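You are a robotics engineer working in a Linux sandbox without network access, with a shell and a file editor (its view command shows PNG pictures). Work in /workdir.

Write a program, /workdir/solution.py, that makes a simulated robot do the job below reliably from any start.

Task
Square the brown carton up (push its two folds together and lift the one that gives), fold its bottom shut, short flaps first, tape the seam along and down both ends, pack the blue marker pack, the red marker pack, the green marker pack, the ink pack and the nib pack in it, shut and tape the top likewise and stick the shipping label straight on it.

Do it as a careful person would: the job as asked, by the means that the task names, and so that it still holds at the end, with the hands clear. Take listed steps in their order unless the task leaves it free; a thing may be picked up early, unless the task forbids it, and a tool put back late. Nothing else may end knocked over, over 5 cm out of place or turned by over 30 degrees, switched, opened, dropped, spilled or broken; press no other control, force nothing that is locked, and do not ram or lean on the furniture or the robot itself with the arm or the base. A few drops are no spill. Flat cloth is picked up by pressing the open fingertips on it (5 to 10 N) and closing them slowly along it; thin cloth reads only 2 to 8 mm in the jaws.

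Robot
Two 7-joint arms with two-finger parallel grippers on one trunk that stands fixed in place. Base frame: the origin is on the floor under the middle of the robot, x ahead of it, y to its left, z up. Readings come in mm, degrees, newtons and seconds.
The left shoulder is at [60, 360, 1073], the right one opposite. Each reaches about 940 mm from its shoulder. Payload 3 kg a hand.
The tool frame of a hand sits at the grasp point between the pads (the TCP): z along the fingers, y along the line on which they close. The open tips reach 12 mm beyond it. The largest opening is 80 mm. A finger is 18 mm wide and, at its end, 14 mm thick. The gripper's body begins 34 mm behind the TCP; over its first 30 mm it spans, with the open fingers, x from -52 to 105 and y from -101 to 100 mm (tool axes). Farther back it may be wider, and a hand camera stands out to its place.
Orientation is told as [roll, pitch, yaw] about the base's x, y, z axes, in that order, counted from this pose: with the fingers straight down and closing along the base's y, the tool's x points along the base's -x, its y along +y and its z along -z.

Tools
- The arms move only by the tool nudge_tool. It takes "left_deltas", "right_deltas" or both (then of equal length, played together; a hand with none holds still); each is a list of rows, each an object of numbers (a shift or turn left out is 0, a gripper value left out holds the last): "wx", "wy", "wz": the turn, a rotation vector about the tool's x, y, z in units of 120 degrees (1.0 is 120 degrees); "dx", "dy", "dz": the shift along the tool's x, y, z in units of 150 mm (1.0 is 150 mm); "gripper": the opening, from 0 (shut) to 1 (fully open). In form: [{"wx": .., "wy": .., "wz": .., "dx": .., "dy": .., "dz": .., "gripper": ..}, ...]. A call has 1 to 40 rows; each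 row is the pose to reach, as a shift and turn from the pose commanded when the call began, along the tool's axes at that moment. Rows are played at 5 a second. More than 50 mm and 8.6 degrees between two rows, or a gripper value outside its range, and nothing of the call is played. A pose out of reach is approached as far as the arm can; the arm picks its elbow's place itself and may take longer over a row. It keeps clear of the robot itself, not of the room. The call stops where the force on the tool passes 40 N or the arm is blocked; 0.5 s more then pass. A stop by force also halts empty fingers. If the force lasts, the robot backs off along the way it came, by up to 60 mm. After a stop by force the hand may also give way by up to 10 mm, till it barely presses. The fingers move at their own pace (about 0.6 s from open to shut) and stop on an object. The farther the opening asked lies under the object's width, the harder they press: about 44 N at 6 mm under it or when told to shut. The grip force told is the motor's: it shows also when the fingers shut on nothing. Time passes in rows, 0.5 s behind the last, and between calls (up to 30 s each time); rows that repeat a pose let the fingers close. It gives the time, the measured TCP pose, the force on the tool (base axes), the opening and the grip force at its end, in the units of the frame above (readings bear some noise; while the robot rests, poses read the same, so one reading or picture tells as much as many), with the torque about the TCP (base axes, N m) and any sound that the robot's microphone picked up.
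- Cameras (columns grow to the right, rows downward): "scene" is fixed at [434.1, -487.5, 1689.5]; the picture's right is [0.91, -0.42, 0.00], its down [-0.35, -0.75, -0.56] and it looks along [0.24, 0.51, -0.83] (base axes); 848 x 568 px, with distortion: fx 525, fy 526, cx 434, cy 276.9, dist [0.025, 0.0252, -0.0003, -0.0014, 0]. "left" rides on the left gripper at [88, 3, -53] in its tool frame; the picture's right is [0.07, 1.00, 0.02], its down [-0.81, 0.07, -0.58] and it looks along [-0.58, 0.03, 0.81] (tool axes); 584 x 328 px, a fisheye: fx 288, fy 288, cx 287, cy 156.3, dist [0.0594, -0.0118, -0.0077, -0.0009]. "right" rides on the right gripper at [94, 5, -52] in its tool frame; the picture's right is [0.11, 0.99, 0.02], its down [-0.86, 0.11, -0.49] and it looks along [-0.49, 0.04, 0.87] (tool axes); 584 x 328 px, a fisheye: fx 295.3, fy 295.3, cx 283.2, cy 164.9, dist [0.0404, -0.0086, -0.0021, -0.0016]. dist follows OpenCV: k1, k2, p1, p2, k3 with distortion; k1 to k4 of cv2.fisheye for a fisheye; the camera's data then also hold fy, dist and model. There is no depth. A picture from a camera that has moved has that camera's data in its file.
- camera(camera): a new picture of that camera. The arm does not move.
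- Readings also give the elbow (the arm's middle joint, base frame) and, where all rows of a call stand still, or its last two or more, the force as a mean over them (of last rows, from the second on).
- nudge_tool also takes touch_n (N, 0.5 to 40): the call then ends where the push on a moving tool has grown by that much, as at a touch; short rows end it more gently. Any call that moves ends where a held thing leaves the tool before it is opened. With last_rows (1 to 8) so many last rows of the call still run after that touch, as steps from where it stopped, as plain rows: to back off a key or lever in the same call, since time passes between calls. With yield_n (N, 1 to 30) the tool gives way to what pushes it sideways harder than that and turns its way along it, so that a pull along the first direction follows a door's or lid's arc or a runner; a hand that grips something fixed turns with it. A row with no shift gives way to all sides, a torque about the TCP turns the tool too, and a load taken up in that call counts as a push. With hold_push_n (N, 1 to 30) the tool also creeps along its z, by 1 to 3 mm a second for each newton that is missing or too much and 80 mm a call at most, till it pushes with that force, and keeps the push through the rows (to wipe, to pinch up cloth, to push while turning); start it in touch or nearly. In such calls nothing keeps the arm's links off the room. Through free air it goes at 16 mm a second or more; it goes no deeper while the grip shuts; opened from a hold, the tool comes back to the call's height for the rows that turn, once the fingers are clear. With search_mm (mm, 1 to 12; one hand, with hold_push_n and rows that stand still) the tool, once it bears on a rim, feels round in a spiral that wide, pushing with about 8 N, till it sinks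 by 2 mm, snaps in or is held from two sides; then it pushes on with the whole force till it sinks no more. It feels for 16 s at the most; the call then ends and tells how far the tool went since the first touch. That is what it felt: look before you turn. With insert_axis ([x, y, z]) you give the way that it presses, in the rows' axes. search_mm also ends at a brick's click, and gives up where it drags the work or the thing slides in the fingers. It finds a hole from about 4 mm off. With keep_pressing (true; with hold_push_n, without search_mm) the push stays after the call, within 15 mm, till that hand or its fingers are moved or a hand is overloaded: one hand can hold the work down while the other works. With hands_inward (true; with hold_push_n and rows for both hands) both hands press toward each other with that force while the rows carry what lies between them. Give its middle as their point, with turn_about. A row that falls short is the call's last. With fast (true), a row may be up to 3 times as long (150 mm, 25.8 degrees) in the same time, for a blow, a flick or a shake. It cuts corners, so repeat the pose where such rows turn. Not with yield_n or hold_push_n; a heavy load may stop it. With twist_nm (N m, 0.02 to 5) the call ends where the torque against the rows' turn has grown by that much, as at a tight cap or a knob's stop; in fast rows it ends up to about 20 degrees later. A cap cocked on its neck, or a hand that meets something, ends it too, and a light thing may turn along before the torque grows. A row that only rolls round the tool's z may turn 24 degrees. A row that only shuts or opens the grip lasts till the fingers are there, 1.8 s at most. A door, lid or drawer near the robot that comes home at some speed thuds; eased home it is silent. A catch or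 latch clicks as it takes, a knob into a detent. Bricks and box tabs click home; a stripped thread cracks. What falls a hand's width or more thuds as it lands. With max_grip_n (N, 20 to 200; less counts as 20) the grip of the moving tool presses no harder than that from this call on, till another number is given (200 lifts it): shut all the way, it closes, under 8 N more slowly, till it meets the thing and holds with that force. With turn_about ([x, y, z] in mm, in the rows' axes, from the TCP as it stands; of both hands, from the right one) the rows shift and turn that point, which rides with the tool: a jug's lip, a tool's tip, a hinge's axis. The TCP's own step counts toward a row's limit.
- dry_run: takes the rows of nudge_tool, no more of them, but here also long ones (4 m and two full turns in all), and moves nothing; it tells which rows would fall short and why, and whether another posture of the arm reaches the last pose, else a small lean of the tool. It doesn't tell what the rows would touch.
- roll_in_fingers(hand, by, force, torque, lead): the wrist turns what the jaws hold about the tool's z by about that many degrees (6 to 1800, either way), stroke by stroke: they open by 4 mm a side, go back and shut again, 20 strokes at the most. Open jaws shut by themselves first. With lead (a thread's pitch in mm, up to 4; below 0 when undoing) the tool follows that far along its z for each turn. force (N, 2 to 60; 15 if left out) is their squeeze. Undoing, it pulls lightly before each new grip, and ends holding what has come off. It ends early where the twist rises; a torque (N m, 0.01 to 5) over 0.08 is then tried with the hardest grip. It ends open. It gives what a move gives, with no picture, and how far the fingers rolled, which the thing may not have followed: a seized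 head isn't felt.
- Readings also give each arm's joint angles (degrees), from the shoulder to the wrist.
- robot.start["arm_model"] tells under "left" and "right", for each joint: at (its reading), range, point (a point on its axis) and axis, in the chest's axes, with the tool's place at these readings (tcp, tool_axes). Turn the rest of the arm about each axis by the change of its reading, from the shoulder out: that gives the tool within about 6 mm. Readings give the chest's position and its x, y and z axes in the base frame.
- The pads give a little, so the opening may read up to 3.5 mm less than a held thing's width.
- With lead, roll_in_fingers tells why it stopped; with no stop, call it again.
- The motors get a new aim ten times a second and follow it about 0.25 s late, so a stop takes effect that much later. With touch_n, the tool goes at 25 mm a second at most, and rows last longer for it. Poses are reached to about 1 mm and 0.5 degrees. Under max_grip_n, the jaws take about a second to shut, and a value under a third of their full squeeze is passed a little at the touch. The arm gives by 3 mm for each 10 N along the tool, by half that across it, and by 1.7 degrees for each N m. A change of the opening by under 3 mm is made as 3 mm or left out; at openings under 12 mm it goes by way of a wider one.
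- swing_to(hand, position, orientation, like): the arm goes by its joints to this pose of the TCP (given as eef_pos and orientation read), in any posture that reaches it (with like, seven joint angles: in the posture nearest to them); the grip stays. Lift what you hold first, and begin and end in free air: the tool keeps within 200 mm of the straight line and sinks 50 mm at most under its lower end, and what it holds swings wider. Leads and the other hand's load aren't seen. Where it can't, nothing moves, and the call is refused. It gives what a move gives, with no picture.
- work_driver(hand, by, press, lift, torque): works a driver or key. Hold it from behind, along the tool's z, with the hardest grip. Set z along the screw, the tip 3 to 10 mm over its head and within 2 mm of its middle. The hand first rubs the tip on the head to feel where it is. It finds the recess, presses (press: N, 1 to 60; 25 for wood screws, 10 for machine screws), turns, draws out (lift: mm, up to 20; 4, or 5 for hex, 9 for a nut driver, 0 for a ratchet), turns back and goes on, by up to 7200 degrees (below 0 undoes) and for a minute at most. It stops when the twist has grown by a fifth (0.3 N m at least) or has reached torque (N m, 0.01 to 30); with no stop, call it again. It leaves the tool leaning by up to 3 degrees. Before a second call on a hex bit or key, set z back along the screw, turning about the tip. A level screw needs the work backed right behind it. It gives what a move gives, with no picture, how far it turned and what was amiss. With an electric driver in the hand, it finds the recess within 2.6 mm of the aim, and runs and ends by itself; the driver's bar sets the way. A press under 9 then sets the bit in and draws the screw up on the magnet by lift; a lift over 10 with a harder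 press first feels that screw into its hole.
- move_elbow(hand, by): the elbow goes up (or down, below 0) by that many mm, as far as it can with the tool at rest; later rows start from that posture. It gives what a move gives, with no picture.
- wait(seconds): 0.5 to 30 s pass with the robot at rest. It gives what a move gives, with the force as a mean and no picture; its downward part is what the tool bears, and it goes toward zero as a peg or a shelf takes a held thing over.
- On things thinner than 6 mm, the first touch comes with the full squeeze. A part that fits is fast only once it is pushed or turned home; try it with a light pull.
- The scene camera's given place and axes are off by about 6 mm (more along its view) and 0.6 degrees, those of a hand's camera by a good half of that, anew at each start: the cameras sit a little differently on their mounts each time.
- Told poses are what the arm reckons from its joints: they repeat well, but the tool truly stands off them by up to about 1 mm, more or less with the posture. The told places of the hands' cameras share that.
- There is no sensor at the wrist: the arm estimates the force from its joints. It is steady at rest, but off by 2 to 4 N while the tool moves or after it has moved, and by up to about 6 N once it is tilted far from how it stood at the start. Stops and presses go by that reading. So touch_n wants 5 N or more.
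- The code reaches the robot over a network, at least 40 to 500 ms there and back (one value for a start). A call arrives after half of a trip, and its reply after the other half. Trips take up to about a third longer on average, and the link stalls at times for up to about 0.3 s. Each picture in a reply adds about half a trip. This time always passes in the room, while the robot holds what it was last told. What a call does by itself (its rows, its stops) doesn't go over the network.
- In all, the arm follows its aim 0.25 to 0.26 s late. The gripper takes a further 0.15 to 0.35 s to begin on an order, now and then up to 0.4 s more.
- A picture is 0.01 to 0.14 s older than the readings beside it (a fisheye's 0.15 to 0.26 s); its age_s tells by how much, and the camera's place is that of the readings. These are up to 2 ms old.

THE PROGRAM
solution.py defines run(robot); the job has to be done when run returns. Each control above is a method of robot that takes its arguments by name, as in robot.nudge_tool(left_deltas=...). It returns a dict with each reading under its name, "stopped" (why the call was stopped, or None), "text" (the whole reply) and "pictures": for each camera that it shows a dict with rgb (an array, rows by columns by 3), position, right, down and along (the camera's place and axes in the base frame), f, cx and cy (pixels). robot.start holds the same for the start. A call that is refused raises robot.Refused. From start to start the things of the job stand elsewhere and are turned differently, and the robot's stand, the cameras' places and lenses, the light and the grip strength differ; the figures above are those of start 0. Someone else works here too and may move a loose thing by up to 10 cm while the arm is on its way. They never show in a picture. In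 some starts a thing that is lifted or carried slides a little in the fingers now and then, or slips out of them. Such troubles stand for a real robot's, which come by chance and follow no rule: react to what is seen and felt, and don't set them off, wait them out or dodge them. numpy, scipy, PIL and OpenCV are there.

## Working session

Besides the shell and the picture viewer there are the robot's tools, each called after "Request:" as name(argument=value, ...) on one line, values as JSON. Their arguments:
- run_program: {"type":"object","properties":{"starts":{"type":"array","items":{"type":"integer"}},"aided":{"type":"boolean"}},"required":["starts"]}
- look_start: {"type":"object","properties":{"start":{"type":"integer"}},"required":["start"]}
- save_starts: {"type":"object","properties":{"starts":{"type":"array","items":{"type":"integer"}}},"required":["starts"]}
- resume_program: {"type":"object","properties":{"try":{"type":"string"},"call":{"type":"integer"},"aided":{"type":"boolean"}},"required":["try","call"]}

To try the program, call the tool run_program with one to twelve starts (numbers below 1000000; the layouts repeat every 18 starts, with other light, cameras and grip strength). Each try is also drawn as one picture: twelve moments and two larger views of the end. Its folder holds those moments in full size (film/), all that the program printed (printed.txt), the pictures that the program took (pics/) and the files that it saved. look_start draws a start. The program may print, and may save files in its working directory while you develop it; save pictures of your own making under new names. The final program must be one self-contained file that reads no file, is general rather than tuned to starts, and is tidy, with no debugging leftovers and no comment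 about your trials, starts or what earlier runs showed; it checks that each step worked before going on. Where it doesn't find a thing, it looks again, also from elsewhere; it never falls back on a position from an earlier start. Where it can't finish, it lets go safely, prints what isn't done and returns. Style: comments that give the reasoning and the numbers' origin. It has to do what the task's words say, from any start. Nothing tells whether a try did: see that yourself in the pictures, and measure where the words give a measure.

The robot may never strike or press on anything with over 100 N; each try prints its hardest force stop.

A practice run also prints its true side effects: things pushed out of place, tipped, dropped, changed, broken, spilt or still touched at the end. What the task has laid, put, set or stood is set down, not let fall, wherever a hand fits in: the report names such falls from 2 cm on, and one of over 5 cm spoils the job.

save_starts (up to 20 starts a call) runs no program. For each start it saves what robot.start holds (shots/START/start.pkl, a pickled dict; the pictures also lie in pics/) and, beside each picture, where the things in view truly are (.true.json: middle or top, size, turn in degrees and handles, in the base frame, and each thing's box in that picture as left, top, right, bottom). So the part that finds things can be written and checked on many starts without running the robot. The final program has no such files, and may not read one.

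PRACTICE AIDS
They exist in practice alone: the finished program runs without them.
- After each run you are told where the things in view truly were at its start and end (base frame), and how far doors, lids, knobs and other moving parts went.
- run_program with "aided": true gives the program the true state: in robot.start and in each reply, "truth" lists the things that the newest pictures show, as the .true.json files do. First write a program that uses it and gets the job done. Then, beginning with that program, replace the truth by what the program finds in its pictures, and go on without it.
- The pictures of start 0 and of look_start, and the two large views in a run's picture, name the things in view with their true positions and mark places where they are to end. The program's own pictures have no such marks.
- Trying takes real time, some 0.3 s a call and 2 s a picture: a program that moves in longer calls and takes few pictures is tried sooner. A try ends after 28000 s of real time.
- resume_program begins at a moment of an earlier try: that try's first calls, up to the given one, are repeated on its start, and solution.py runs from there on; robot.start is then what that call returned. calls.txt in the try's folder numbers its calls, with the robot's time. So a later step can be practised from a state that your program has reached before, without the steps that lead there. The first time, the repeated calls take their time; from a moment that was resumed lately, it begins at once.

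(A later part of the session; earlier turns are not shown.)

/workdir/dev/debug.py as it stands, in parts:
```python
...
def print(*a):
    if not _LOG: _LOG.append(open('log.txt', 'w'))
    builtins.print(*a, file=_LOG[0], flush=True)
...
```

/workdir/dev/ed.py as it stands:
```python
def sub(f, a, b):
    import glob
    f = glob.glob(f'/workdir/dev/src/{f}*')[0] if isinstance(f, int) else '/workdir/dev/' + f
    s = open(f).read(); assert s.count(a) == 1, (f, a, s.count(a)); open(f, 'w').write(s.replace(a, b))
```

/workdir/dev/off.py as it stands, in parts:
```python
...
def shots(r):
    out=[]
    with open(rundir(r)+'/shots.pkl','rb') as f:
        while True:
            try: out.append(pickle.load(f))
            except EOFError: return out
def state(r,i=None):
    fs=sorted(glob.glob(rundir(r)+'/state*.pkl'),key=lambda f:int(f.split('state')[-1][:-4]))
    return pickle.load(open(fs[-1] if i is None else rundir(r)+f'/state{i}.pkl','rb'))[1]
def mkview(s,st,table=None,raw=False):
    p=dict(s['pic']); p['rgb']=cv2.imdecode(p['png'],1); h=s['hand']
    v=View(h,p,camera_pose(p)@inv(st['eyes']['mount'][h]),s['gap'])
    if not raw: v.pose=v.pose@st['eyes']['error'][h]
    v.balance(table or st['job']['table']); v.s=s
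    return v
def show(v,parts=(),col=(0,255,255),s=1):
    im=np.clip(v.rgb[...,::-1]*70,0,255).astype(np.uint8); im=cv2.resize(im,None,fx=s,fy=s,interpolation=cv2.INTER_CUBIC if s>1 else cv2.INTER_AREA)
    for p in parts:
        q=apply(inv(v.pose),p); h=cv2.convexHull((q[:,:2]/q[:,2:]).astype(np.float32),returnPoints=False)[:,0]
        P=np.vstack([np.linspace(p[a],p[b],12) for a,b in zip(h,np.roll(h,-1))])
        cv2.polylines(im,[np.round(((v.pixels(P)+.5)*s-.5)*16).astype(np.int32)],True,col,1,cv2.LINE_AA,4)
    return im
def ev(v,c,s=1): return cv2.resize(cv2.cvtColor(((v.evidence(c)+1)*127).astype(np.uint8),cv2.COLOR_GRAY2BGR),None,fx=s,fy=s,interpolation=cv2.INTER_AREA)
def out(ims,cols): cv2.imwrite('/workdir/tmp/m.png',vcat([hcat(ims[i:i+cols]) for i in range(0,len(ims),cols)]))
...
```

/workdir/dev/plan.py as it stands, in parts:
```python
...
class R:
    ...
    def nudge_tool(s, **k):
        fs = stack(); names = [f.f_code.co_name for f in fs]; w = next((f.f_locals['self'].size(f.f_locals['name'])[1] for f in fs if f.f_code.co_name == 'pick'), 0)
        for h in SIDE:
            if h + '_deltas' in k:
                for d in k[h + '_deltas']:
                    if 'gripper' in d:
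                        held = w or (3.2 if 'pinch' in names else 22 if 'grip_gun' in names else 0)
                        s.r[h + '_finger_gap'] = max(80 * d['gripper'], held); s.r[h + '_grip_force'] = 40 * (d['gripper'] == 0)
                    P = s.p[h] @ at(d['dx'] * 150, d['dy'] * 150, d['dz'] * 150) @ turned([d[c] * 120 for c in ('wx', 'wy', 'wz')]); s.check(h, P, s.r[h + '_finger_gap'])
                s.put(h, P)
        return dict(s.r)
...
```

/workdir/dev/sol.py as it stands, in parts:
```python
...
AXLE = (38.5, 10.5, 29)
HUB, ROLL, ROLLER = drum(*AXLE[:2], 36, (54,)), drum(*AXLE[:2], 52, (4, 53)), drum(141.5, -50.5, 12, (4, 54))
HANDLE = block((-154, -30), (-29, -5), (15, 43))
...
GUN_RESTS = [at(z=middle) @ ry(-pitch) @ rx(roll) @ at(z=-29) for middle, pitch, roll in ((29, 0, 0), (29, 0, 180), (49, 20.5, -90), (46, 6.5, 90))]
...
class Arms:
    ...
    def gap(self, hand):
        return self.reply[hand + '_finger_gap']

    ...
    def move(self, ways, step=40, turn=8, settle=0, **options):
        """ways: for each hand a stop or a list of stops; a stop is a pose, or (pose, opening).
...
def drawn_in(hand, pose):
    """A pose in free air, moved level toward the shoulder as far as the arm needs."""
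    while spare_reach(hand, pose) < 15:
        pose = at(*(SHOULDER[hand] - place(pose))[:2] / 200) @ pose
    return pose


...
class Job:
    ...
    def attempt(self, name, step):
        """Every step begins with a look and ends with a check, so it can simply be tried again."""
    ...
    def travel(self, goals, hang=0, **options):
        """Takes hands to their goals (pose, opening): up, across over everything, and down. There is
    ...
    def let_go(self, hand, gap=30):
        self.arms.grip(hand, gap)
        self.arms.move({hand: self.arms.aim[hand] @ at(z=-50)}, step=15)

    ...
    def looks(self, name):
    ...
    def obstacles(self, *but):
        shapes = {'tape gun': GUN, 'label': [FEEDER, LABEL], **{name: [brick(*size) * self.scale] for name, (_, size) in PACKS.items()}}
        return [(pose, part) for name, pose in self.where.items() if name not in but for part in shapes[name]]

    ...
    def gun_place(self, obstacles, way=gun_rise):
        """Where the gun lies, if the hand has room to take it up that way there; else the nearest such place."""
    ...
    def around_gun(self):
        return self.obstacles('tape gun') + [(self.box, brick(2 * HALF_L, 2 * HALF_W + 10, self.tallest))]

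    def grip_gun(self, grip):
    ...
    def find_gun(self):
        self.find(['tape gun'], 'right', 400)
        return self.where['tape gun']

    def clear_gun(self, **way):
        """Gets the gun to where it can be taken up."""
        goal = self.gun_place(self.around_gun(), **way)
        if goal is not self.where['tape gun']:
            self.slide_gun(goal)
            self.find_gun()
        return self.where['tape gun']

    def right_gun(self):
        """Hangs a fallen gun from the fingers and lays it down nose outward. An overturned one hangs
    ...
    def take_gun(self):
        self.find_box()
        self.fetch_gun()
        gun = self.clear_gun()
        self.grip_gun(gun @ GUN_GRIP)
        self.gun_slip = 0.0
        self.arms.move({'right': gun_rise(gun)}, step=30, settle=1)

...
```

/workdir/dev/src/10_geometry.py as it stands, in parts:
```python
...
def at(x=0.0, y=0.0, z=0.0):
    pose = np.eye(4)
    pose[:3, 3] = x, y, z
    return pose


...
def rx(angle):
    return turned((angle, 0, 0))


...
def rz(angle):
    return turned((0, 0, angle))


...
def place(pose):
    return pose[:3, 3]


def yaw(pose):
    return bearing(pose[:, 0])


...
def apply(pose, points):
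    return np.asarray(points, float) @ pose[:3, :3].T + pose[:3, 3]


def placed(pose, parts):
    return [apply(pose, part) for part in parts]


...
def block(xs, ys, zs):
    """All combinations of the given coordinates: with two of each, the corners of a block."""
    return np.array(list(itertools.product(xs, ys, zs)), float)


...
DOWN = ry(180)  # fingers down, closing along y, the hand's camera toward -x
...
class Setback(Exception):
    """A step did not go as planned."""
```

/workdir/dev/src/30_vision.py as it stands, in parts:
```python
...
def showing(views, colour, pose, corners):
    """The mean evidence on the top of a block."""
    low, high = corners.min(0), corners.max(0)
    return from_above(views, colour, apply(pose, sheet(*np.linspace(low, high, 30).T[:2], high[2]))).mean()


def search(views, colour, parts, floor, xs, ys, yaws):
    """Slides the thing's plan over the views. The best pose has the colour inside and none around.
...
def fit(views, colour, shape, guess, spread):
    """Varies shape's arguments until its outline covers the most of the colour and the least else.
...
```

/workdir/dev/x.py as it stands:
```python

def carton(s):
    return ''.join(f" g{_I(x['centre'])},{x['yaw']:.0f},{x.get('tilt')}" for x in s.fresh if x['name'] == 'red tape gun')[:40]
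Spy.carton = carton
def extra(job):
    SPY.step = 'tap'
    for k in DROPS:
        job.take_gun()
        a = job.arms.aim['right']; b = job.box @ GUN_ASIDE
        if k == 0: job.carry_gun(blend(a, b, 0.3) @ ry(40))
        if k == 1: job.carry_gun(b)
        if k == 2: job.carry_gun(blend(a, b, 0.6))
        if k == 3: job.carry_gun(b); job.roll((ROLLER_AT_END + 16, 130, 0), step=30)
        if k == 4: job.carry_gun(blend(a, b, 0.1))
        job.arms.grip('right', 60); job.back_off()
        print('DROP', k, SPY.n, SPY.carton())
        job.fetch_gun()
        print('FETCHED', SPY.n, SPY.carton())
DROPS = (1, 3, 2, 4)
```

View /workdir/tmp/m.png

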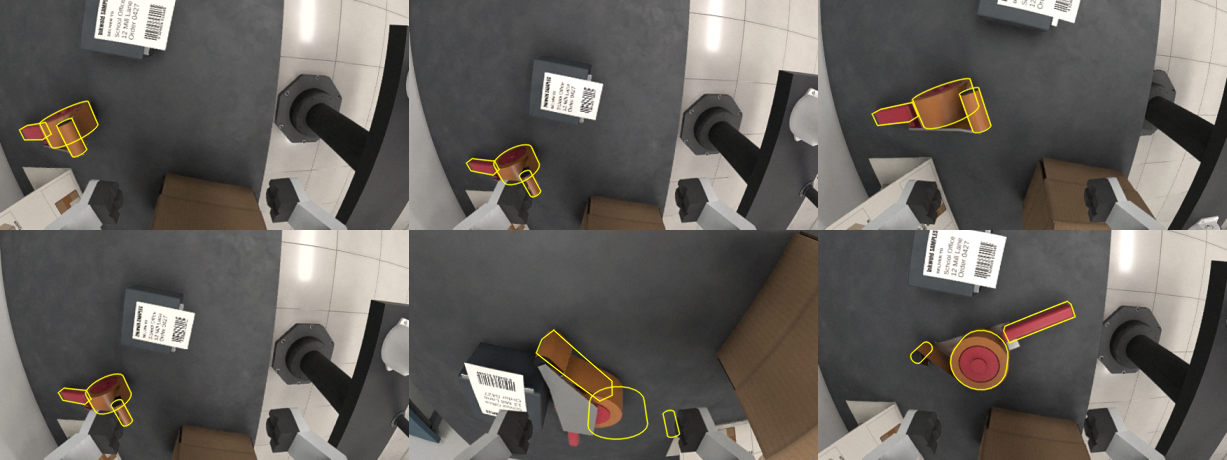

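```bash
cd /workdir/dev && python3 - <<'E'
from ed import sub
sub(50, '''        match, pose = self.best_match(views, name, around)
        if name == 'tape gun' and match < 0.8:
            other, overturned = self.best_match(views, 'overturned gun', around)
            if other > match:
                match, pose = other, overturned @ OVERTURNED
        if match < 0.35:
            raise Setback(f'the {name} is not to be seen')
        return pose

    def best_match(self, views, name, around):
        colour, parts, floor, ys, yaws = self.looks(name)
        xs = (430, 1080)
''', '''        match, pose = self.best_match(views, *self.looks(name), around)
        if name == 'tape gun' and match < 0.8:
            match, pose = max(self.fallen_guns(views), key=lambda found: found[0])
        if match < 0.35:
            raise Setback(f'the {name} is not to be seen')
        return pose

    def fallen_guns(self, views):
        """The best match for each way the gun can rest. Its red handle tells its tape from the carton."""
        for rest in GUN_RESTS:
            parts = [HANDLE, ROLL, ROLLER] if rest[2, 2] > -0.5 else [HANDLE, ROLL[ROLL[:, 1] > 20]]  # a plate covers the rest
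            match, pose = self.best_match(views, 'red or brown', placed(rest, parts), *self.looks('tape gun')[2:])
            yield match * (showing(views, 'red', pose @ rest, HANDLE) > 0.5), pose @ rest

    def best_match(self, views, colour, parts, floor, ys, yaws, around=None):
        xs = (430, 1130)
''')
sub(50, '''        if name == 'overturned gun':
            return 'red', placed(OVERTURNED, [HUB[HUB[:, 1] > 22] - (0, 0, 50), HANDLE]), *self.looks('tape gun')[2:]
''', '')
sub(50, '''        self.travel({'right': (at(z=50) @ grip, 56)})
        self.arms.move({'right': grip}, step=10, settle=1)
        if not 16 < self.arms.grip('right', 0) < 34:
            self.let_go('right', 56)
            raise Setback('the fingers missed the tape gun')
''', '''        opening = 80 if on_edge(self.where['tape gun']) else 56
        self.travel({'right': (drawn_in('right', at(z=50) @ grip), opening)})
        self.arms.move({'right': grip}, step=10, settle=1)
        if not 16 < self.arms.grip('right', 0) < opening - 16:
            self.let_go('right', opening)
            raise Setback('the fingers missed the tape gun')
''')
sub(50, '''        holds = [[gun_hold(gun, point, higher, heading) for gun in (start, goal)]
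''', '''        holds = [[gun_hold(gun, point, 0 if on_edge(gun) else higher, heading) for gun in (start, goal)]
''')
sub(50, '''        self.arms.move({'right': end}, step=8, turn=3, settle=1)
        self.let_go('right', 56)
''', '''        self.arms.move({'right': end}, step=8, turn=3, settle=1)
        self.let_go('right', self.arms.gap('right') + 30)
''')
sub(50, '''    def fetch_gun(self):
        """Finds the gun, and sees to it that it lies on its proper side with the handle toward the robot."""
        for _ in range(3):
            gun = self.find_gun()
            if self.gun_home is None or gun[2, 2] > 0 and abs(yaw(gun)) < 65:
                return
            self.right_gun()
''', '''    def tip_gun(self):
        """A gun that has landed on edge is taken by its roll, where it balances, and set down leaning
        past its tipping point (22 degrees), so that it lies down on its proper side."""
        grip = gun_hold(self.clear_gun(lambda gun: [gun_hold(gun, AXLE, 34)]), AXLE, 34)
        side = -np.sign(self.where['tape gun'][2, 1])
        leaning = self.gun_home @ at(40, 52 * side) @ rx(30 * side) @ at(0, 29 * side, place(grip)[2] - self.table) @ DOWN
        self.grip_gun(grip)
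        self.travel({'right': (at(z=60) @ leaning, None)}, hang=90)
        self.arms.move({'right': leaning}, step=6, settle=1)
        self.let_go('right', 80)

    def fetch_gun(self):
        """Finds the gun, and sees to it that it lies on its proper side with the handle toward the robot."""
        for _ in range(4):
            gun = self.find_gun()
            if self.gun_home is None or gun[2, 2] > 0.5 and abs(yaw(gun)) < 65:
                return
            if on_edge(gun):
                self.tip_gun()
            else:
                self.turn_gun()
            self.where['tape gun'] = self.gun_home
''')
sub(50, "def right_gun(self):", "def turn_gun(self):")
sub(50, '''        self.let_go('right', 56)
        self.where['tape gun'] = self.gun_home

    def tip_gun''', '''        self.let_go('right', 56)

    def tip_gun''')
sub(50, "def clear_gun(self, **way):", "def clear_gun(self, way):")
sub(50, "self.gun_place(self.around_gun(), **way)", "self.gun_place(self.around_gun(), way)")
sub(50, "self.clear_gun(way=hanging_way)", "self.clear_gun(hanging_way)")
sub(50, "gun = self.clear_gun()", "gun = self.clear_gun(gun_rise)")
sub(50, "def gun_place(self, obstacles, way=gun_rise):", "def gun_place(self, obstacles, way):")
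sub(50, "self.gun_place(self.obstacles('tape gun'))", "self.gun_place(self.obstacles('tape gun'), gun_rise)")
sub(40, '''def gun_hold(gun, point, higher=0, heading=0):
    """The upright hand at this point of a gun that lies on either side."""''', '''def on_edge(gun):
    return abs(gun[2, 2]) < 0.5


def gun_hold(gun, point, higher=0, heading=0):
    """The upright hand at this point of the gun, however that rests."""''')
E
sed -i "s/DROPS = .*/DROPS = (1, 3, 2, 4)/" x.py; python3 build.py from=84.135:6 last=6 x=x.py stop=1; sed -n 28,36p smoke.py
```

```text
resume 084_start135 call 134
S.mount_errors = lambda *a: {h: at() for h in S.SIDE}; S.near_edge = lambda *a: J['edge']; S.bare_places = lambda *a: 0; S.showing = lambda *a: -1
def search(*a):
    n = sys._getframe(1).f_locals['name']; job = sys._getframe(1).f_locals['self']; f = sys._getframe(2)
    P = job.box if 'pack' in (f.f_code.co_name, f.f_back.f_code.co_name) else job.where.get(n, J['where'].get(n, job.box if job.box is not None else J['box']))
    return (2, *place(P)[:2], S.yaw(P))
S.search = search; S.Arms.press = lambda s, h, d, k, m: s.move({h: at(z=-10) @ s.aim[h]}); S.Job.meet_end = lambda s, e, *a: e * 115
S.Arms.lag = lambda s, h: S.np.array([0, 0, 5.])
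S.run(R())
if os.path.exists('log.txt') and hasattr(S, 'Spy'): os.system("grep -A12 -E 'FAILED|SETBACK|== end' log.txt | cut -c1-200 | head -30")
```

Request:
resume_program(try="084_start135", call=134, aided=true)

```text
start 135: the program ran to its end; ended at 317 s after 38 calls; force stops 0; side effects: none; picture: runs/094_start135/film.png
truly, at the start (base frame, mm): brown carton middle [740.0, 90.0, 752.0], turned -98.0 degrees; marker pack middle [784.0, 337.0, 761.0], turned 95.0 degrees; brown carton inside top [696.0, 96.0, 828.0], turned -98.0 degrees; marker pack middle [607.0, 333.0, 761.0], turned 88.0 degrees; marker pack middle [702.0, 336.0, 761.0], turned -83.0 degrees; ink pack middle [881.0, 258.0, 770.0], turned -89.0 degrees; nib pack middle [921.0, 356.0, 770.0], turned -112.0 degrees; shipping label middle [777.0, -445.0, 825.0], turned -103.0 degrees; brown carton right bottom flap middle [631.0, -82.0, 754.0], turned to -0.0 degrees (shut 90.0, open 0.0); brown carton back bottom flap middle [632.0, -46.0, 761.0], turned to 0.0 degrees (shut 90.0, open 0.0); brown carton back wall middle [720.0, -58.0, 761.0], turned to 178.0 degrees (shut 90.0, open 0.0); red tape gun middle [739.0, -280.0, 779.0], turned 22.0 degrees; brown carton left bottom flap middle [660.0, 136.0, 758.0], turned to 0.0 degrees (shut 90.0, open 0.0); brown carton front bottom flap middle [652.0, 102.0, 752.0], turned to 0.0 degrees (shut 90.0, open 0.0); brown carton back top flap middle [808.0, -70.0, 761.0], turned to 0.0 degrees (shut 90.0, open 0.0); brown carton left wall middle [745.0, 125.0, 758.0], turned to 2.0 degrees (shut 90.0, open 0.0)
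truly, at the end (base frame, mm): brown carton middle [659.0, -91.0, 876.0], turned -15.0 degrees; marker pack middle [784.0, 337.0, 761.0], turned 95.0 degrees; marker pack middle [607.0, 333.0, 761.0], turned 88.0 degrees; marker pack middle [702.0, 336.0, 761.0], turned -83.0 degrees; ink pack middle [881.0, 258.0, 770.0], turned -89.0 degrees; nib pack middle [921.0, 356.0, 770.0], turned -112.0 degrees; shipping label middle [777.0, -445.0, 825.0], turned -103.0 degrees; red tape gun middle [707.0, -269.0, 779.0], turned 11.0 degrees; brown carton front top flap middle [659.0, -90.0, 788.0], turned to 0.7 degrees (shut 90.0, open 0.0); label feeder middle [802.0, -451.0, 787.0], turned -103.0 degrees; brown carton front bottom flap middle [666.0, -66.0, 956.0], turned to 41.0 degrees (shut 90.0, open 0.0); brown carton right top flap middle [788.0, -46.0, 792.0], turned to -0.0 degrees (shut 90.0, open 0.0); brown carton right bottom flap middle [751.0, -36.0, 926.0], turned to 86.0 degrees (shut 90.0, open 0.0); brown carton left bottom flap middle [609.0, 2.0, 925.0], turned to 86.8 degrees (shut 90.0, open 0.0); brown carton left wall middle [572.0, 13.0, 876.0], turned to 89.2 degrees (shut 90.0, open 0.0); brown carton left top flap middle [572.0, 13.0, 792.0], turned to 0.0 degrees (shut 90.0, open 0.0)
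truly, parts that move: brown carton right bottom flap turns from 90 (shut) to 0 (open) degrees: -0 at the start, -0 to 86 on the way, 86 at the end; brown carton back bottom flap turns from 90 (shut) to 0 (open) degrees: 0 at the start, 0 to 32.6 on the way, 32.6 at the end; brown carton back wall turns from 90 (shut) to 0 (open) degrees: 178 at the start, 90.8 to 178 on the way, 90.8 at the end; brown carton left bottom flap turns from 90 (shut) to 0 (open) degrees: 0 at the start, 0 to 86.8 on the way, 86.8 at the end; brown carton front bottom flap turns from 90 (shut) to 0 (open) degrees: 0 at the start, 0 to 41 on the way, 41 at the end; brown carton back top flap turns from 90 (shut) to 0 (open) degrees: 0 at the start, 0 to 1.3 on the way, 1.3 at the end; brown carton left wall turns from 90 (shut) to 0 (open) degrees: 2 at the start, 2 to 89.2 on the way, 89.2 at the end; brown carton right wall turns from 90 (shut) to 0 (open) degrees: 89.2 at the start, 89.2 to 89.2 on the way, 89.2 at the end
```

```bash
cd /workdir/dev && cut -c1-170 ../runs/094_start135/log.txt | tail -2; python3 - <<'E'
s=open('smoke.py').read()
s=s.replace("n = sys._getframe(1).f_locals['name']; job = sys._getframe(1).f_locals['self']; f = sys._getframe(2)","n = sys._getframe(2).f_locals['name']; job = sys._getframe(1).f_locals['self']; f = sys._getframe(3)")
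open('smoke.py','w').write(s)
s=open('x.py').read()
s=s.replace("        job.take_gun()\n","        if not any(job.attempt('take', job.take_gun) for _ in range(2)): return\n").replace("        job.fetch_gun()\n","        if not any(job.attempt('fetch', job.fetch_gun) for _ in range(2)): return\n")
open('x.py','w').write(s)
E
python3 build.py; python3 smoke.py; python3 build.py from=84.135:6 last=6 x=x.py stop=1
```

```text
  NOTE 172 ['take_gun:1260'] stopped in row 5 (right hand): the held thing left the tool; the commanded pose is now the measured one
FAILED 172 Setback('the arm stopped (stopped in row 5 (right hand): the held thing left the tool; the commanded pose is now the measured one)') 
SETBACK 20 588 the label stayed on its feeder
  heard rs|rs|rs|rs|rs|rs|rs|rs|rs|rs|rs|rs|rs|rs|
laying the label on: the label stayed on its feeder
== 20 laying the label on call=593 t=0 real=17
  box: [680,50,-15] moved [0,0,0] [90,90] m0   
  label: [789,-373,13] m0 take_label 
SETBACK 20 610 the label stayed on its feeder
  heard rs|rs|rs|rs|rs|rs|rs|rs|rs|rs|rs|rs|rs|rs|rs|rs|rs|rs|
laying the label on: the label stayed on its feeder
== 20 laying the label on call=615 t=0 real=18
  box: [680,50,-15] moved [0,0,0] [90,90] m0   
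  label: [789,-373,13] m0 take_label 
SETBACK 20 632 the label stayed on its feeder
  heard rs|rs|rs|rs|rs|rs|rs|rs|rs|rs|rs|rs|rs|rs|rs|rs|rs|rs|
laying the label on: the label stayed on its feeder
== 20 laying the label on call=637 t=0 real=18
  box: [680,50,-15] moved [0,0,0] [90,90] m0   
  label: [789,-373,13] m0 take_label 
SETBACK 20 654 the label stayed on its feeder
  heard rs|rs|rs|rs|rs|rs|rs|rs|rs|rs|rs|rs|rs|rs|rs|rs|rs|rs|
laying the label on: the label stayed on its feeder
== 20 laying the label on call=659 t=0 real=18
  box: [680,50,-15] moved [0,0,0] [90,90] m0   
  label: [789,-373,13] m0 take_label 
SETBACK 20 676 the label stayed on its feeder
  heard rs|rs|rs|rs|rs|rs|rs|rs|rs|rs|rs|rs|rs|rs|rs|rs|rs|rs|
laying the label on: the label stayed on its feeder
not done: laying the label on, pressing the label down, taking the hands away
== end call=681 t=0 real=19
resume 084_start135 call 134
```

Request:
resume_program(try="084_start135", call=134, aided=true)

```text
start 135: the program ran to its end; ended at 425 s after 107 calls; force stops 0; side effects: none; picture: runs/095_start135/film.png
truly, at the start (base frame, mm): brown carton middle [740.0, 90.0, 752.0], turned -98.0 degrees; marker pack middle [784.0, 337.0, 761.0], turned 95.0 degrees; brown carton inside top [696.0, 96.0, 828.0], turned -98.0 degrees; marker pack middle [607.0, 333.0, 761.0], turned 88.0 degrees; marker pack middle [702.0, 336.0, 761.0], turned -83.0 degrees; ink pack middle [881.0, 258.0, 770.0], turned -89.0 degrees; nib pack middle [921.0, 356.0, 770.0], turned -112.0 degrees; shipping label middle [777.0, -445.0, 825.0], turned -103.0 degrees; brown carton right bottom flap middle [631.0, -82.0, 754.0], turned to -0.0 degrees (shut 90.0, open 0.0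); brown carton back bottom flap middle [632.0, -46.0, 761.0], turned to 0.0 degrees (shut 90.0, open 0.0); brown carton back wall middle [720.0, -58.0, 761.0], turned to 178.0 degrees (shut 90.0, open 0.0); red tape gun middle [739.0, -280.0, 779.0], turned 22.0 degrees; brown carton left bottom flap middle [660.0, 136.0, 758.0], turned to 0.0 degrees (shut 90.0, open 0.0); brown carton front bottom flap middle [652.0, 102.0, 752.0], turned to 0.0 degrees (shut 90.0, open 0.0); brown carton back top flap middle [808.0, -70.0, 761.0], turned to 0.0 degrees (shut 90.0, open 0.0); brown carton left wall middle [745.0, 125.0, 758.0], turned to 2.0 degrees (shut 90.0, open 0.0)
truly, at the end (base frame, mm): brown carton middle [659.0, -91.0, 876.0], turned -15.0 degrees; marker pack middle [784.0, 337.0, 761.0], turned 95.0 degrees; marker pack middle [607.0, 333.0, 761.0], turned 88.0 degrees; marker pack middle [702.0, 336.0, 761.0], turned -83.0 degrees; ink pack middle [881.0, 258.0, 770.0], turned -89.0 degrees; nib pack middle [921.0, 356.0, 770.0], turned -112.0 degrees; shipping label middle [777.0, -445.0, 825.0], turned -103.0 degrees; brown carton front bottom flap middle [666.0, -66.0, 956.0], turned to 41.0 degrees (shut 90.0, open 0.0)
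truly, parts that move: brown carton right bottom flap turns from 90 (shut) to 0 (open) degrees: -0 at the start, -0 to 86 on the way, 86 at the end; brown carton back bottom flap turns from 90 (shut) to 0 (open) degrees: 0 at the start, 0 to 32.6 on the way, 32.6 at the end; brown carton back wall turns from 90 (shut) to 0 (open) degrees: 178 at the start, 90.8 to 178 on the way, 90.8 at the end; brown carton left bottom flap turns from 90 (shut) to 0 (open) degrees: 0 at the start, 0 to 86.8 on the way, 86.8 at the end; brown carton front bottom flap turns from 90 (shut) to 0 (open) degrees: 0 at the start, 0 to 41 on the way, 41 at the end; brown carton back top flap turns from 90 (shut) to 0 (open) degrees: 0 at the start, 0 to 1.3 on the way, 1.3 at the end; brown carton left wall turns from 90 (shut) to 0 (open) degrees: 2 at the start, 2 to 89.2 on the way, 89.2 at the end; brown carton right wall turns from 90 (shut) to 0 (open) degrees: 89.2 at the start, 89.2 to 89.2 on the way, 89.2 at the end
```

```bash
cd /workdir/dev && sed -i "s/22 if 'grip_gun' in names else 0)/22 if 'grip_gun' in names else 0.3 * ('take_label' in names))/" smoke.py plan.py; sed -i "s/grep -A12 -E 'FAILED|SETBACK|== end' log.txt | cut -c1-200 | head -30/(grep -A12 FAILED log.txt; grep -E 'SETBACK|== end' log.txt) | cut -c1-200 | head -14/" smoke.py; cut -c1-150 ../runs/095_start135/log.txt | tail -n +4;  python3 - <<'E'
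from off import *
st=state('84.135',6); S=shots('95.135')
V=[mkview(s,st) for s in S[-8:]]
print([x for s in S[-8:] for x in s['truth'] if x['name']=='red tape gun'][:1])
out([show(v,s=0.6) for v in (V[0],V[2],V[4],V[5],V[6],V[7])],3)
E
```

```text
  tape gun: [719,-266,11] m0.95 find err [-0.4,-1.2,0.8,0.2]
DROP 1 179 
fetch: the tape gun is not to be found
fetch: the tape gun is not to be found
[{'name': 'red tape gun', 'centre': [923.0, -340.0, 777.0], 'size': [307.0, 125.0, 58.0], 'yaw': 164.0, 'tilt': 176, 'foot_top_z': [737.0, 818.0], 'handles': [[1008.0, -382.0, 771.0]]}]
```

View /workdir/tmp/m.png

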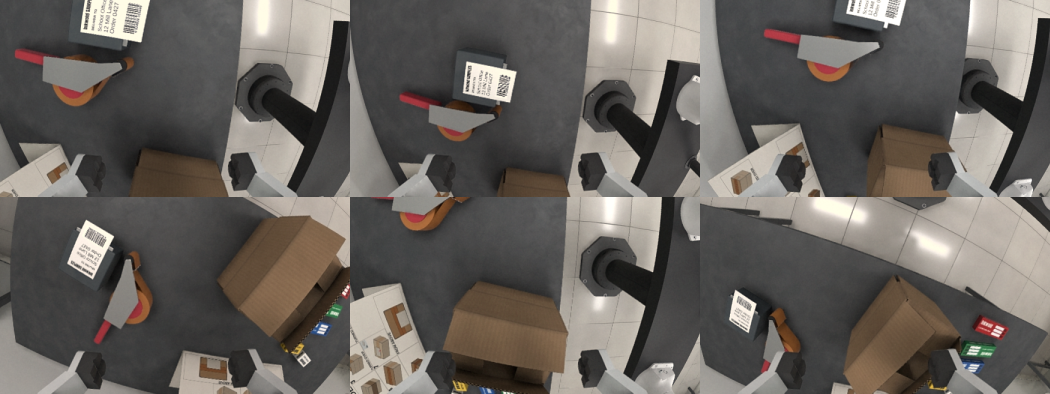

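```bash
cd /workdir/dev && cat > x1.py <<'E'
from off import *
st=state('84.135',6); z=st['job']['table']; ims=[]
S=shots('95.135')[-8:]
rest=GUN_RESTS[1]; P=at(923,-340,z)@rz(164)@rest
for k in (0,2,4):
    V=[mkview(s,st) for s in S[k:k+2]]
    for col,parts in (('red or brown',[HANDLE,ROLL[ROLL[:,1]>20]]),('red',[HANDLE,HUB[HUB[:,1]>22]-(0,0,50)])):
        parts=placed(rest,parts)
        c,*g=search(V,col,parts,z,(430,1130),(-750,100),range(-180,180,5))
        (x,y,h),m=fit(V,col,lambda x,y,h: placed(at(x,y,z)@rz(h),parts),np.array(g,float),np.array([5,5,3]))
        print(k,col,round(c,2),np.round([x,y,h]),round(m,2),round(showing(V,'red',at(x,y,z)@rz(h)@rest,HANDLE),2))
out([show(v,placed(P,[HANDLE,ROLL[ROLL[:,1]>20],ROLLER]),s=1) for v in V],2)
E
python3 x1.py
```

```text
0 red or brown 1.44 [ 922. -340.  164.] 0.33 0.66
0 red 1.57 [ 925. -346.  166.] 0.57 0.69
2 red or brown 1.45 [ 921. -341.  162.] 0.19 0.79
2 red 1.56 [ 921. -344.  164.] 0.66 0.8
4 red or brown 1.52 [ 924. -340.  164.] 0.52 0.49
4 red 1.54 [ 926. -344.  166.] 0.5 0.53
```

View /workdir/tmp/m.png

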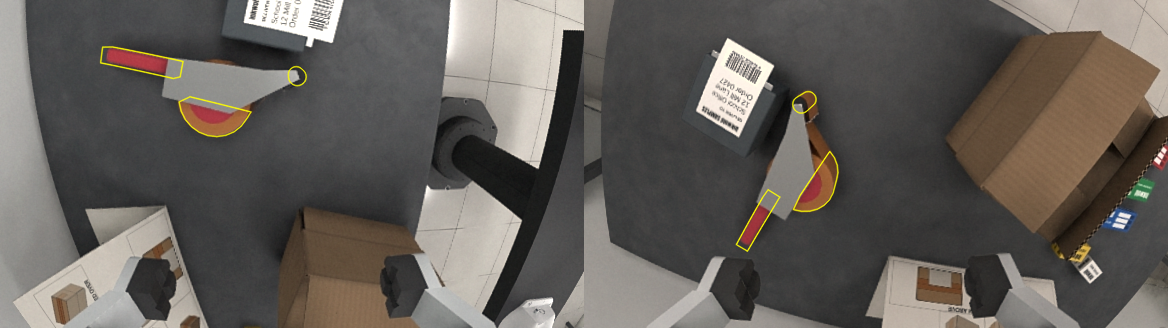

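```bash
cd /workdir/dev && python3 - <<'E'
from ed import sub
sub(15, "((29, 0, 0), (29, 0, 180), (49, 20.5, -90), (46, 6.5, 90))]\n", "((29, 0, 0), (27, 4, 180), (49, 20.5, -90), (46, 6.5, 90))]\nBESIDE_PLATE = [block((-154, -56), (-29, -5), (15, 43)), ROLL[(ROLL[:, 1] > 28) & (ROLL[:, 2] < 29)]]  # what its other side shows\n")
sub(50, "else [HANDLE, ROLL[ROLL[:, 1] > 20]]  # a plate covers the rest", "else BESIDE_PLATE")
sub(50, "pose @ rest, HANDLE) > 0.5)", "pose @ rest, HANDLE) > 0.3)")
E
python3 build.py; python3 smoke.py; cat > x1.py <<'E'
from off import *
st=state('84.135',6); j=Job.__new__(Job); j.__dict__.update(st['job'])
for r in ('95.135','93.135'):
  S=shots(r)[-8:]
  for k in (0,2,4,6):
    V=[mkview(s,st) for s in S[k:k+2]]
    print(r,k,[(round(float(m),2),*np.round([*apply(P,(0,0,29))[:2],yaw(P)]).astype(int).tolist()) for m,P in j.fallen_guns(V)])
E
python3 x1.py; python3 build.py from=84.135:6 last=6 x=x.py stop=1
```

```text
== end call=621 t=0 real=17
95.135 0 [(-0.0, 893, -278, 22), (0.76, 918, -346, 168), (0.0, 1082, -591, 151), (-0.0, 897, -285, 26)]
95.135 2 [(-0.0, 1009, -364, -4), (0.8, 918, -346, 167), (-0.0, 998, -379, -3), (-0.0, 919, -360, 168)]
95.135 4 [(-0.0, 926, -332, 142), (0.0, 996, -332, -16), (0.0, 1084, -970, -156), (-0.0, 919, -328, 151)]
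95.135 6 [(-0.0, 857, -312, 10), (0.0, 998, -335, -12), (-0.0, 871, -291, 29), (-0.0, 852, -307, 30)]
93.135 0 [(0.0, 996, -246, 174), (0.0, 1087, -291, -168), (0.89, 976, -262, -167), (0.0, 968, -263, -167)]
93.135 2 [(0.0, 991, -242, 168), (0.0, 1033, -269, -135), (0.85, 976, -262, -167), (0.0, 968, -262, -165)]
93.135 4 [(0.29, 982, -254, 179), (0.0, 1090, -281, -162), (0.88, 976, -261, -167), (0.57, 969, -262, -167)]
93.135 6 [(0.0, 991, -242, 168), (-0.0, 1108, -277, -147), (0.85, 976, -262, -167), (0.0, 968, -262, -165)]
resume 084_start135 call 134
```

```bash
cd /workdir/dev && cat > x1.py <<'E'
from off import *
import sol
st=state('84.135',6); j=Job.__new__(Job); j.__dict__.update(st['job'])
sol.GUN_RESTS=GUN_RESTS[1:2]
S=shots('95.135')[-8:]
for a,b,h in ((18,0.4,-52),(18,0,-52),(10,0.5,-52),(18,0.25,-52)):
  sol.BESIDE_PLATE=[block((-154, h), (-29, -5), (15, 43)), ROLL[ROLL[:, 1] > a + b*ROLL[:, 2]]]
  o=[]
  for k in (0,2,4):
    V=[mkview(s,st) for s in S[k:k+2]]
    o+=[(round(float(m),2),*np.round([*apply(P,(0,0,29))[:2],yaw(P)]).astype(int).tolist()) for m,P in j.fallen_guns(V)]
  print(a,b,h,o)
V=[mkview(s,st) for s in S[2:6]]
out([ev(v,'red or brown',0.5) for v in V],4)
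E
python3 x1.py
```

```text
18 0.4 -52 [(0.73, 923, -340, 165), (0.58, 922, -340, 164), (0.81, 924, -341, 164)]
18 0 -52 [(0.44, 923, -340, 165), (0.28, 922, -339, 164), (0.67, 924, -340, 164)]
10 0.5 -52 [(0.73, 923, -340, 165), (0.58, 922, -340, 164), (0.81, 924, -341, 164)]
18 0.25 -52 [(0.6, 923, -340, 165), (0.44, 922, -340, 164), (0.81, 924, -341, 164)]
```

```bash
cd /workdir/dev && python3 - <<'E'
from ed import sub
sub(15, "BESIDE_PLATE = [block((-154, -56), (-29, -5), (15, 43)), ROLL[(ROLL[:, 1] > 28) & (ROLL[:, 2] < 29)]]  # what its other side shows\n",
 "# On its other side, a steel plate lies on top and leaves only this much to be seen.\nBESIDE_PLATE = [block((-154, -52), (-29, -5), (15, 43)), ROLL[ROLL[:, 1] > 18 + 0.4 * ROLL[:, 2]]]\n")
E
python3 build.py from=84.135:6 last=6 x=x.py stop=1
```

```text
resume 084_start135 call 134
```

Request:
resume_program(try="084_start135", call=134, aided=true)

```text
start 135: the program ran to its end; ended at 442 s after 106 calls; force stops 1, the hardest at 110 N; side effects: none; picture: runs/096_start135/film.png
truly, at the start (base frame, mm): brown carton middle [740.0, 90.0, 752.0], turned -98.0 degrees; marker pack middle [784.0, 337.0, 761.0], turned 95.0 degrees; brown carton inside top [696.0, 96.0, 828.0], turned -98.0 degrees; marker pack middle [607.0, 333.0, 761.0], turned 88.0 degrees; marker pack middle [702.0, 336.0, 761.0], turned -83.0 degrees; ink pack middle [881.0, 258.0, 770.0], turned -89.0 degrees; nib pack middle [921.0, 356.0, 770.0], turned -112.0 degrees; shipping label middle [777.0, -445.0, 825.0], turned -103.0 degrees; brown carton right bottom flap middle [631.0, -82.0, 754.0], turned to -0.0 degrees (shut 90.0, open 0.0); brown carton back bottom flap middle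 [632.0, -46.0, 761.0], turned to 0.0 degrees (shut 90.0, open 0.0); brown carton back wall middle [720.0, -58.0, 761.0], turned to 178.0 degrees (shut 90.0, open 0.0); red tape gun middle [739.0, -280.0, 779.0], turned 22.0 degrees; brown carton left bottom flap middle [660.0, 136.0, 758.0], turned to 0.0 degrees (shut 90.0, open 0.0); brown carton front bottom flap middle [652.0, 102.0, 752.0], turned to 0.0 degrees (shut 90.0, open 0.0); brown carton back top flap middle [808.0, -70.0, 761.0], turned to 0.0 degrees (shut 90.0, open 0.0); brown carton left wall middle [745.0, 125.0, 758.0], turned to 2.0 degrees (shut 90.0, open 0.0)
truly, at the end (base frame, mm): brown carton middle [659.0, -91.0, 876.0], turned -15.0 degrees; marker pack middle [784.0, 337.0, 761.0], turned 95.0 degrees; marker pack middle [607.0, 333.0, 761.0], turned 88.0 degrees; marker pack middle [702.0, 336.0, 761.0], turned -83.0 degrees; ink pack middle [881.0, 258.0, 770.0], turned -89.0 degrees; nib pack middle [921.0, 356.0, 770.0], turned -112.0 degrees; shipping label middle [777.0, -445.0, 825.0], turned -103.0 degrees; red tape gun middle [710.0, -279.0, 777.0], turned 155.0 degrees; brown carton front bottom flap middle [666.0, -66.0, 956.0], turned to 41.0 degrees (shut 90.0, open 0.0)
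truly, parts that move: brown carton right bottom flap turns from 90 (shut) to 0 (open) degrees: -0 at the start, -0 to 86 on the way, 86 at the end; brown carton back bottom flap turns from 90 (shut) to 0 (open) degrees: 0 at the start, 0 to 32.6 on the way, 32.6 at the end; brown carton back wall turns from 90 (shut) to 0 (open) degrees: 178 at the start, 90.8 to 178 on the way, 90.8 at the end; brown carton left bottom flap turns from 90 (shut) to 0 (open) degrees: 0 at the start, 0 to 86.8 on the way, 86.8 at the end; brown carton front bottom flap turns from 90 (shut) to 0 (open) degrees: 0 at the start, 0 to 41 on the way, 41 at the end; brown carton back top flap turns from 90 (shut) to 0 (open) degrees: 0 at the start, 0 to 1.3 on the way, 1.3 at the end; brown carton left wall turns from 90 (shut) to 0 (open) degrees: 2 at the start, 2 to 89.2 on the way, 89.2 at the end; brown carton right wall turns from 90 (shut) to 0 (open) degrees: 89.2 at the start, 89.2 to 89.2 on the way, 89.2 at the end
```

```bash
cd /workdir/dev && cut -c1-150 ../runs/096_start135/log.txt | tail -n +5; sed -E 's/ T\[[^]]*\]//; s/ G\[.*\]//' ../runs/096_start135/trace.txt | grep -vE " cam |look:|rest:" | awk '$1>190' | cut -c1-165
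```

```text
DROP 1 179 
  tape gun: [832,-326,162] m-0.28 find err [1.6,-0.4,68.7,-0.7]
  tape gun: [833,-330,163] m-0.35 find err [2.7,1.5,70.7,-0.4]
fetch: the fingers missed the tape gun
  tape gun: [847,-342,162] m-0.27 find err [2.1,-0.6,69.7,-0.3]
  tape gun: [712,-280,155] m-0.23 find err [1.5,-1.2,69.7,-0.4]
  NOTE 235 ['travel:817', 'grip_gun:1181'] stopped in row 8 (right hand): the force on the tool passed its limit at 110 N (the readings are from after
fetch: the arm stopped (stopped in row 8 (right hand): the force on the tool passed its limit at 110 N (the readings are from after the stop); the com
201 travel:813<grip_gun:1181 R[678,-333,323] swing e[-0.3,-0.7,0.6] F[-1,-1,-1] t4.8 q[8,12,-6,102,1,66,19] g[830,-333,778],163,174
202 travel:817<grip_gun:1181 R[678,-333,109] e[-0.3,0.2,-0.5] F[0,0,0] g56.1 q[5,28,-2,112,2,39,19] g[831,-332,777],163,176
203 grip_gun:1182<slide_gun:1197 R[678,-333,59] e[-0.2,0.4,0.3] F[0,-1,0] g56.1 q[5,34,-2,112,2,34,19] g[831,-333,777],162,176
204 grip_gun:1183<slide_gun:1197 R[678,-333,59] e[-0.2,0.3,0.3] F[-1,0,0] g0.0 q[5,34,-2,112,2,34,19] g[844,-341,777],162,176
205 let_go:829<grip_gun:1184 R[678,-333,59] e[-0.2,0.3,0.3] F[-1,0,0] g56.4 q[5,34,-2,112,2,34,19] g[845,-341,777],162,176
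206 let_go:830<grip_gun:1184 R[678,-333,109] e[-0.4,0.3,0.4] F[-1,-1,-1] g56.4 q[5,28,-2,112,2,39,19] g[845,-341,777],162,176
207 let_go:829<<lambda>:792 R[678,-333,109] e[-0.3,0.2,0.5] F[0,-1,-1] g64.4 q[5,28,-2,112,2,40,19] g[845,-341,777],162,176
208 let_go:830<<lambda>:792 R[678,-333,159] e[-0.1,-0.0,-0.0] F[1,0,0] g64.4 q[5,23,-2,112,1,45,19] g[845,-341,777],162,176
219 travel:813<grip_gun:1181 R[692,-343,323] swing e[0.2,0.0,0.4] F[-1,-1,1] t4.8 q[5,15,-4,99,1,67,19] g[845,-341,777],162,176
220 travel:817<grip_gun:1181 R[692,-343,109] e[-0.1,-0.3,-0.1] F[0,-2,1] g56.1 q[2,30,-1,109,1,41,19] g[845,-341,777],162,176
221 grip_gun:1182<slide_gun:1197 R[692,-343,59] e[0.1,-0.2,0.5] F[2,0,2] g56.1 q[2,36,-1,108,1,36,19] g[845,-341,777],162,176
222 grip_gun:1183<slide_gun:1197 R[692,-343,59] e[0.0,-0.2,0.5] F[1,0,2] g24.1 q[2,36,-1,108,1,36,19] g[845,-340,778],162,177
223 slide_gun:1198<clear_gun:1210 R[555,-265,59] e[-0.5,0.1,-0.1] F[0,-1,0] g24.1 q[9,21,2,136,-2,23,21] g[710,-279,778],155,177
224 let_go:829<slide_gun:1199 R[555,-265,59] e[-0.5,0.1,-0.0] F[-1,0,0] g54.1 q[9,21,2,136,-2,23,21] g[709,-280,777],155,176
225 let_go:830<slide_gun:1199 R[555,-265,109] e[-0.4,-0.3,-0.0] F[0,-1,1] g54.1 q[9,14,2,137,-1,29,20] g[710,-279,777],155,176
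234 travel:813<grip_gun:1181 R[820,-350,323] swing e[0.4,0.1,-0.0] F[-1,0,1] t5.3 q[0,45,2,51,-2,84,-153] g[710,-279,777],155,176
235 travel:817<grip_gun:1181 R[820,-350,68] e[-0.6,-0.9,18.8] F[0,1,3] g55.8 q[0,55,2,69,-2,56,-153] g[710,-279,777],155,176 !! stopped in row 8 (right hand): the fo
236 let_go:829<<lambda>:792 R[819,-351,87] e[-0.1,0.0,0.0] F[-1,0,1] g64.0 q[0,55,2,69,-2,57,-153] g[710,-279,777],155,176
237 let_go:830<<lambda>:792 R[819,-351,137] e[0.4,0.0,-0.7] F[-1,0,0] g64.0 q[-1,51,2,69,-2,61,-153] g[710,-279,777],155,176
```

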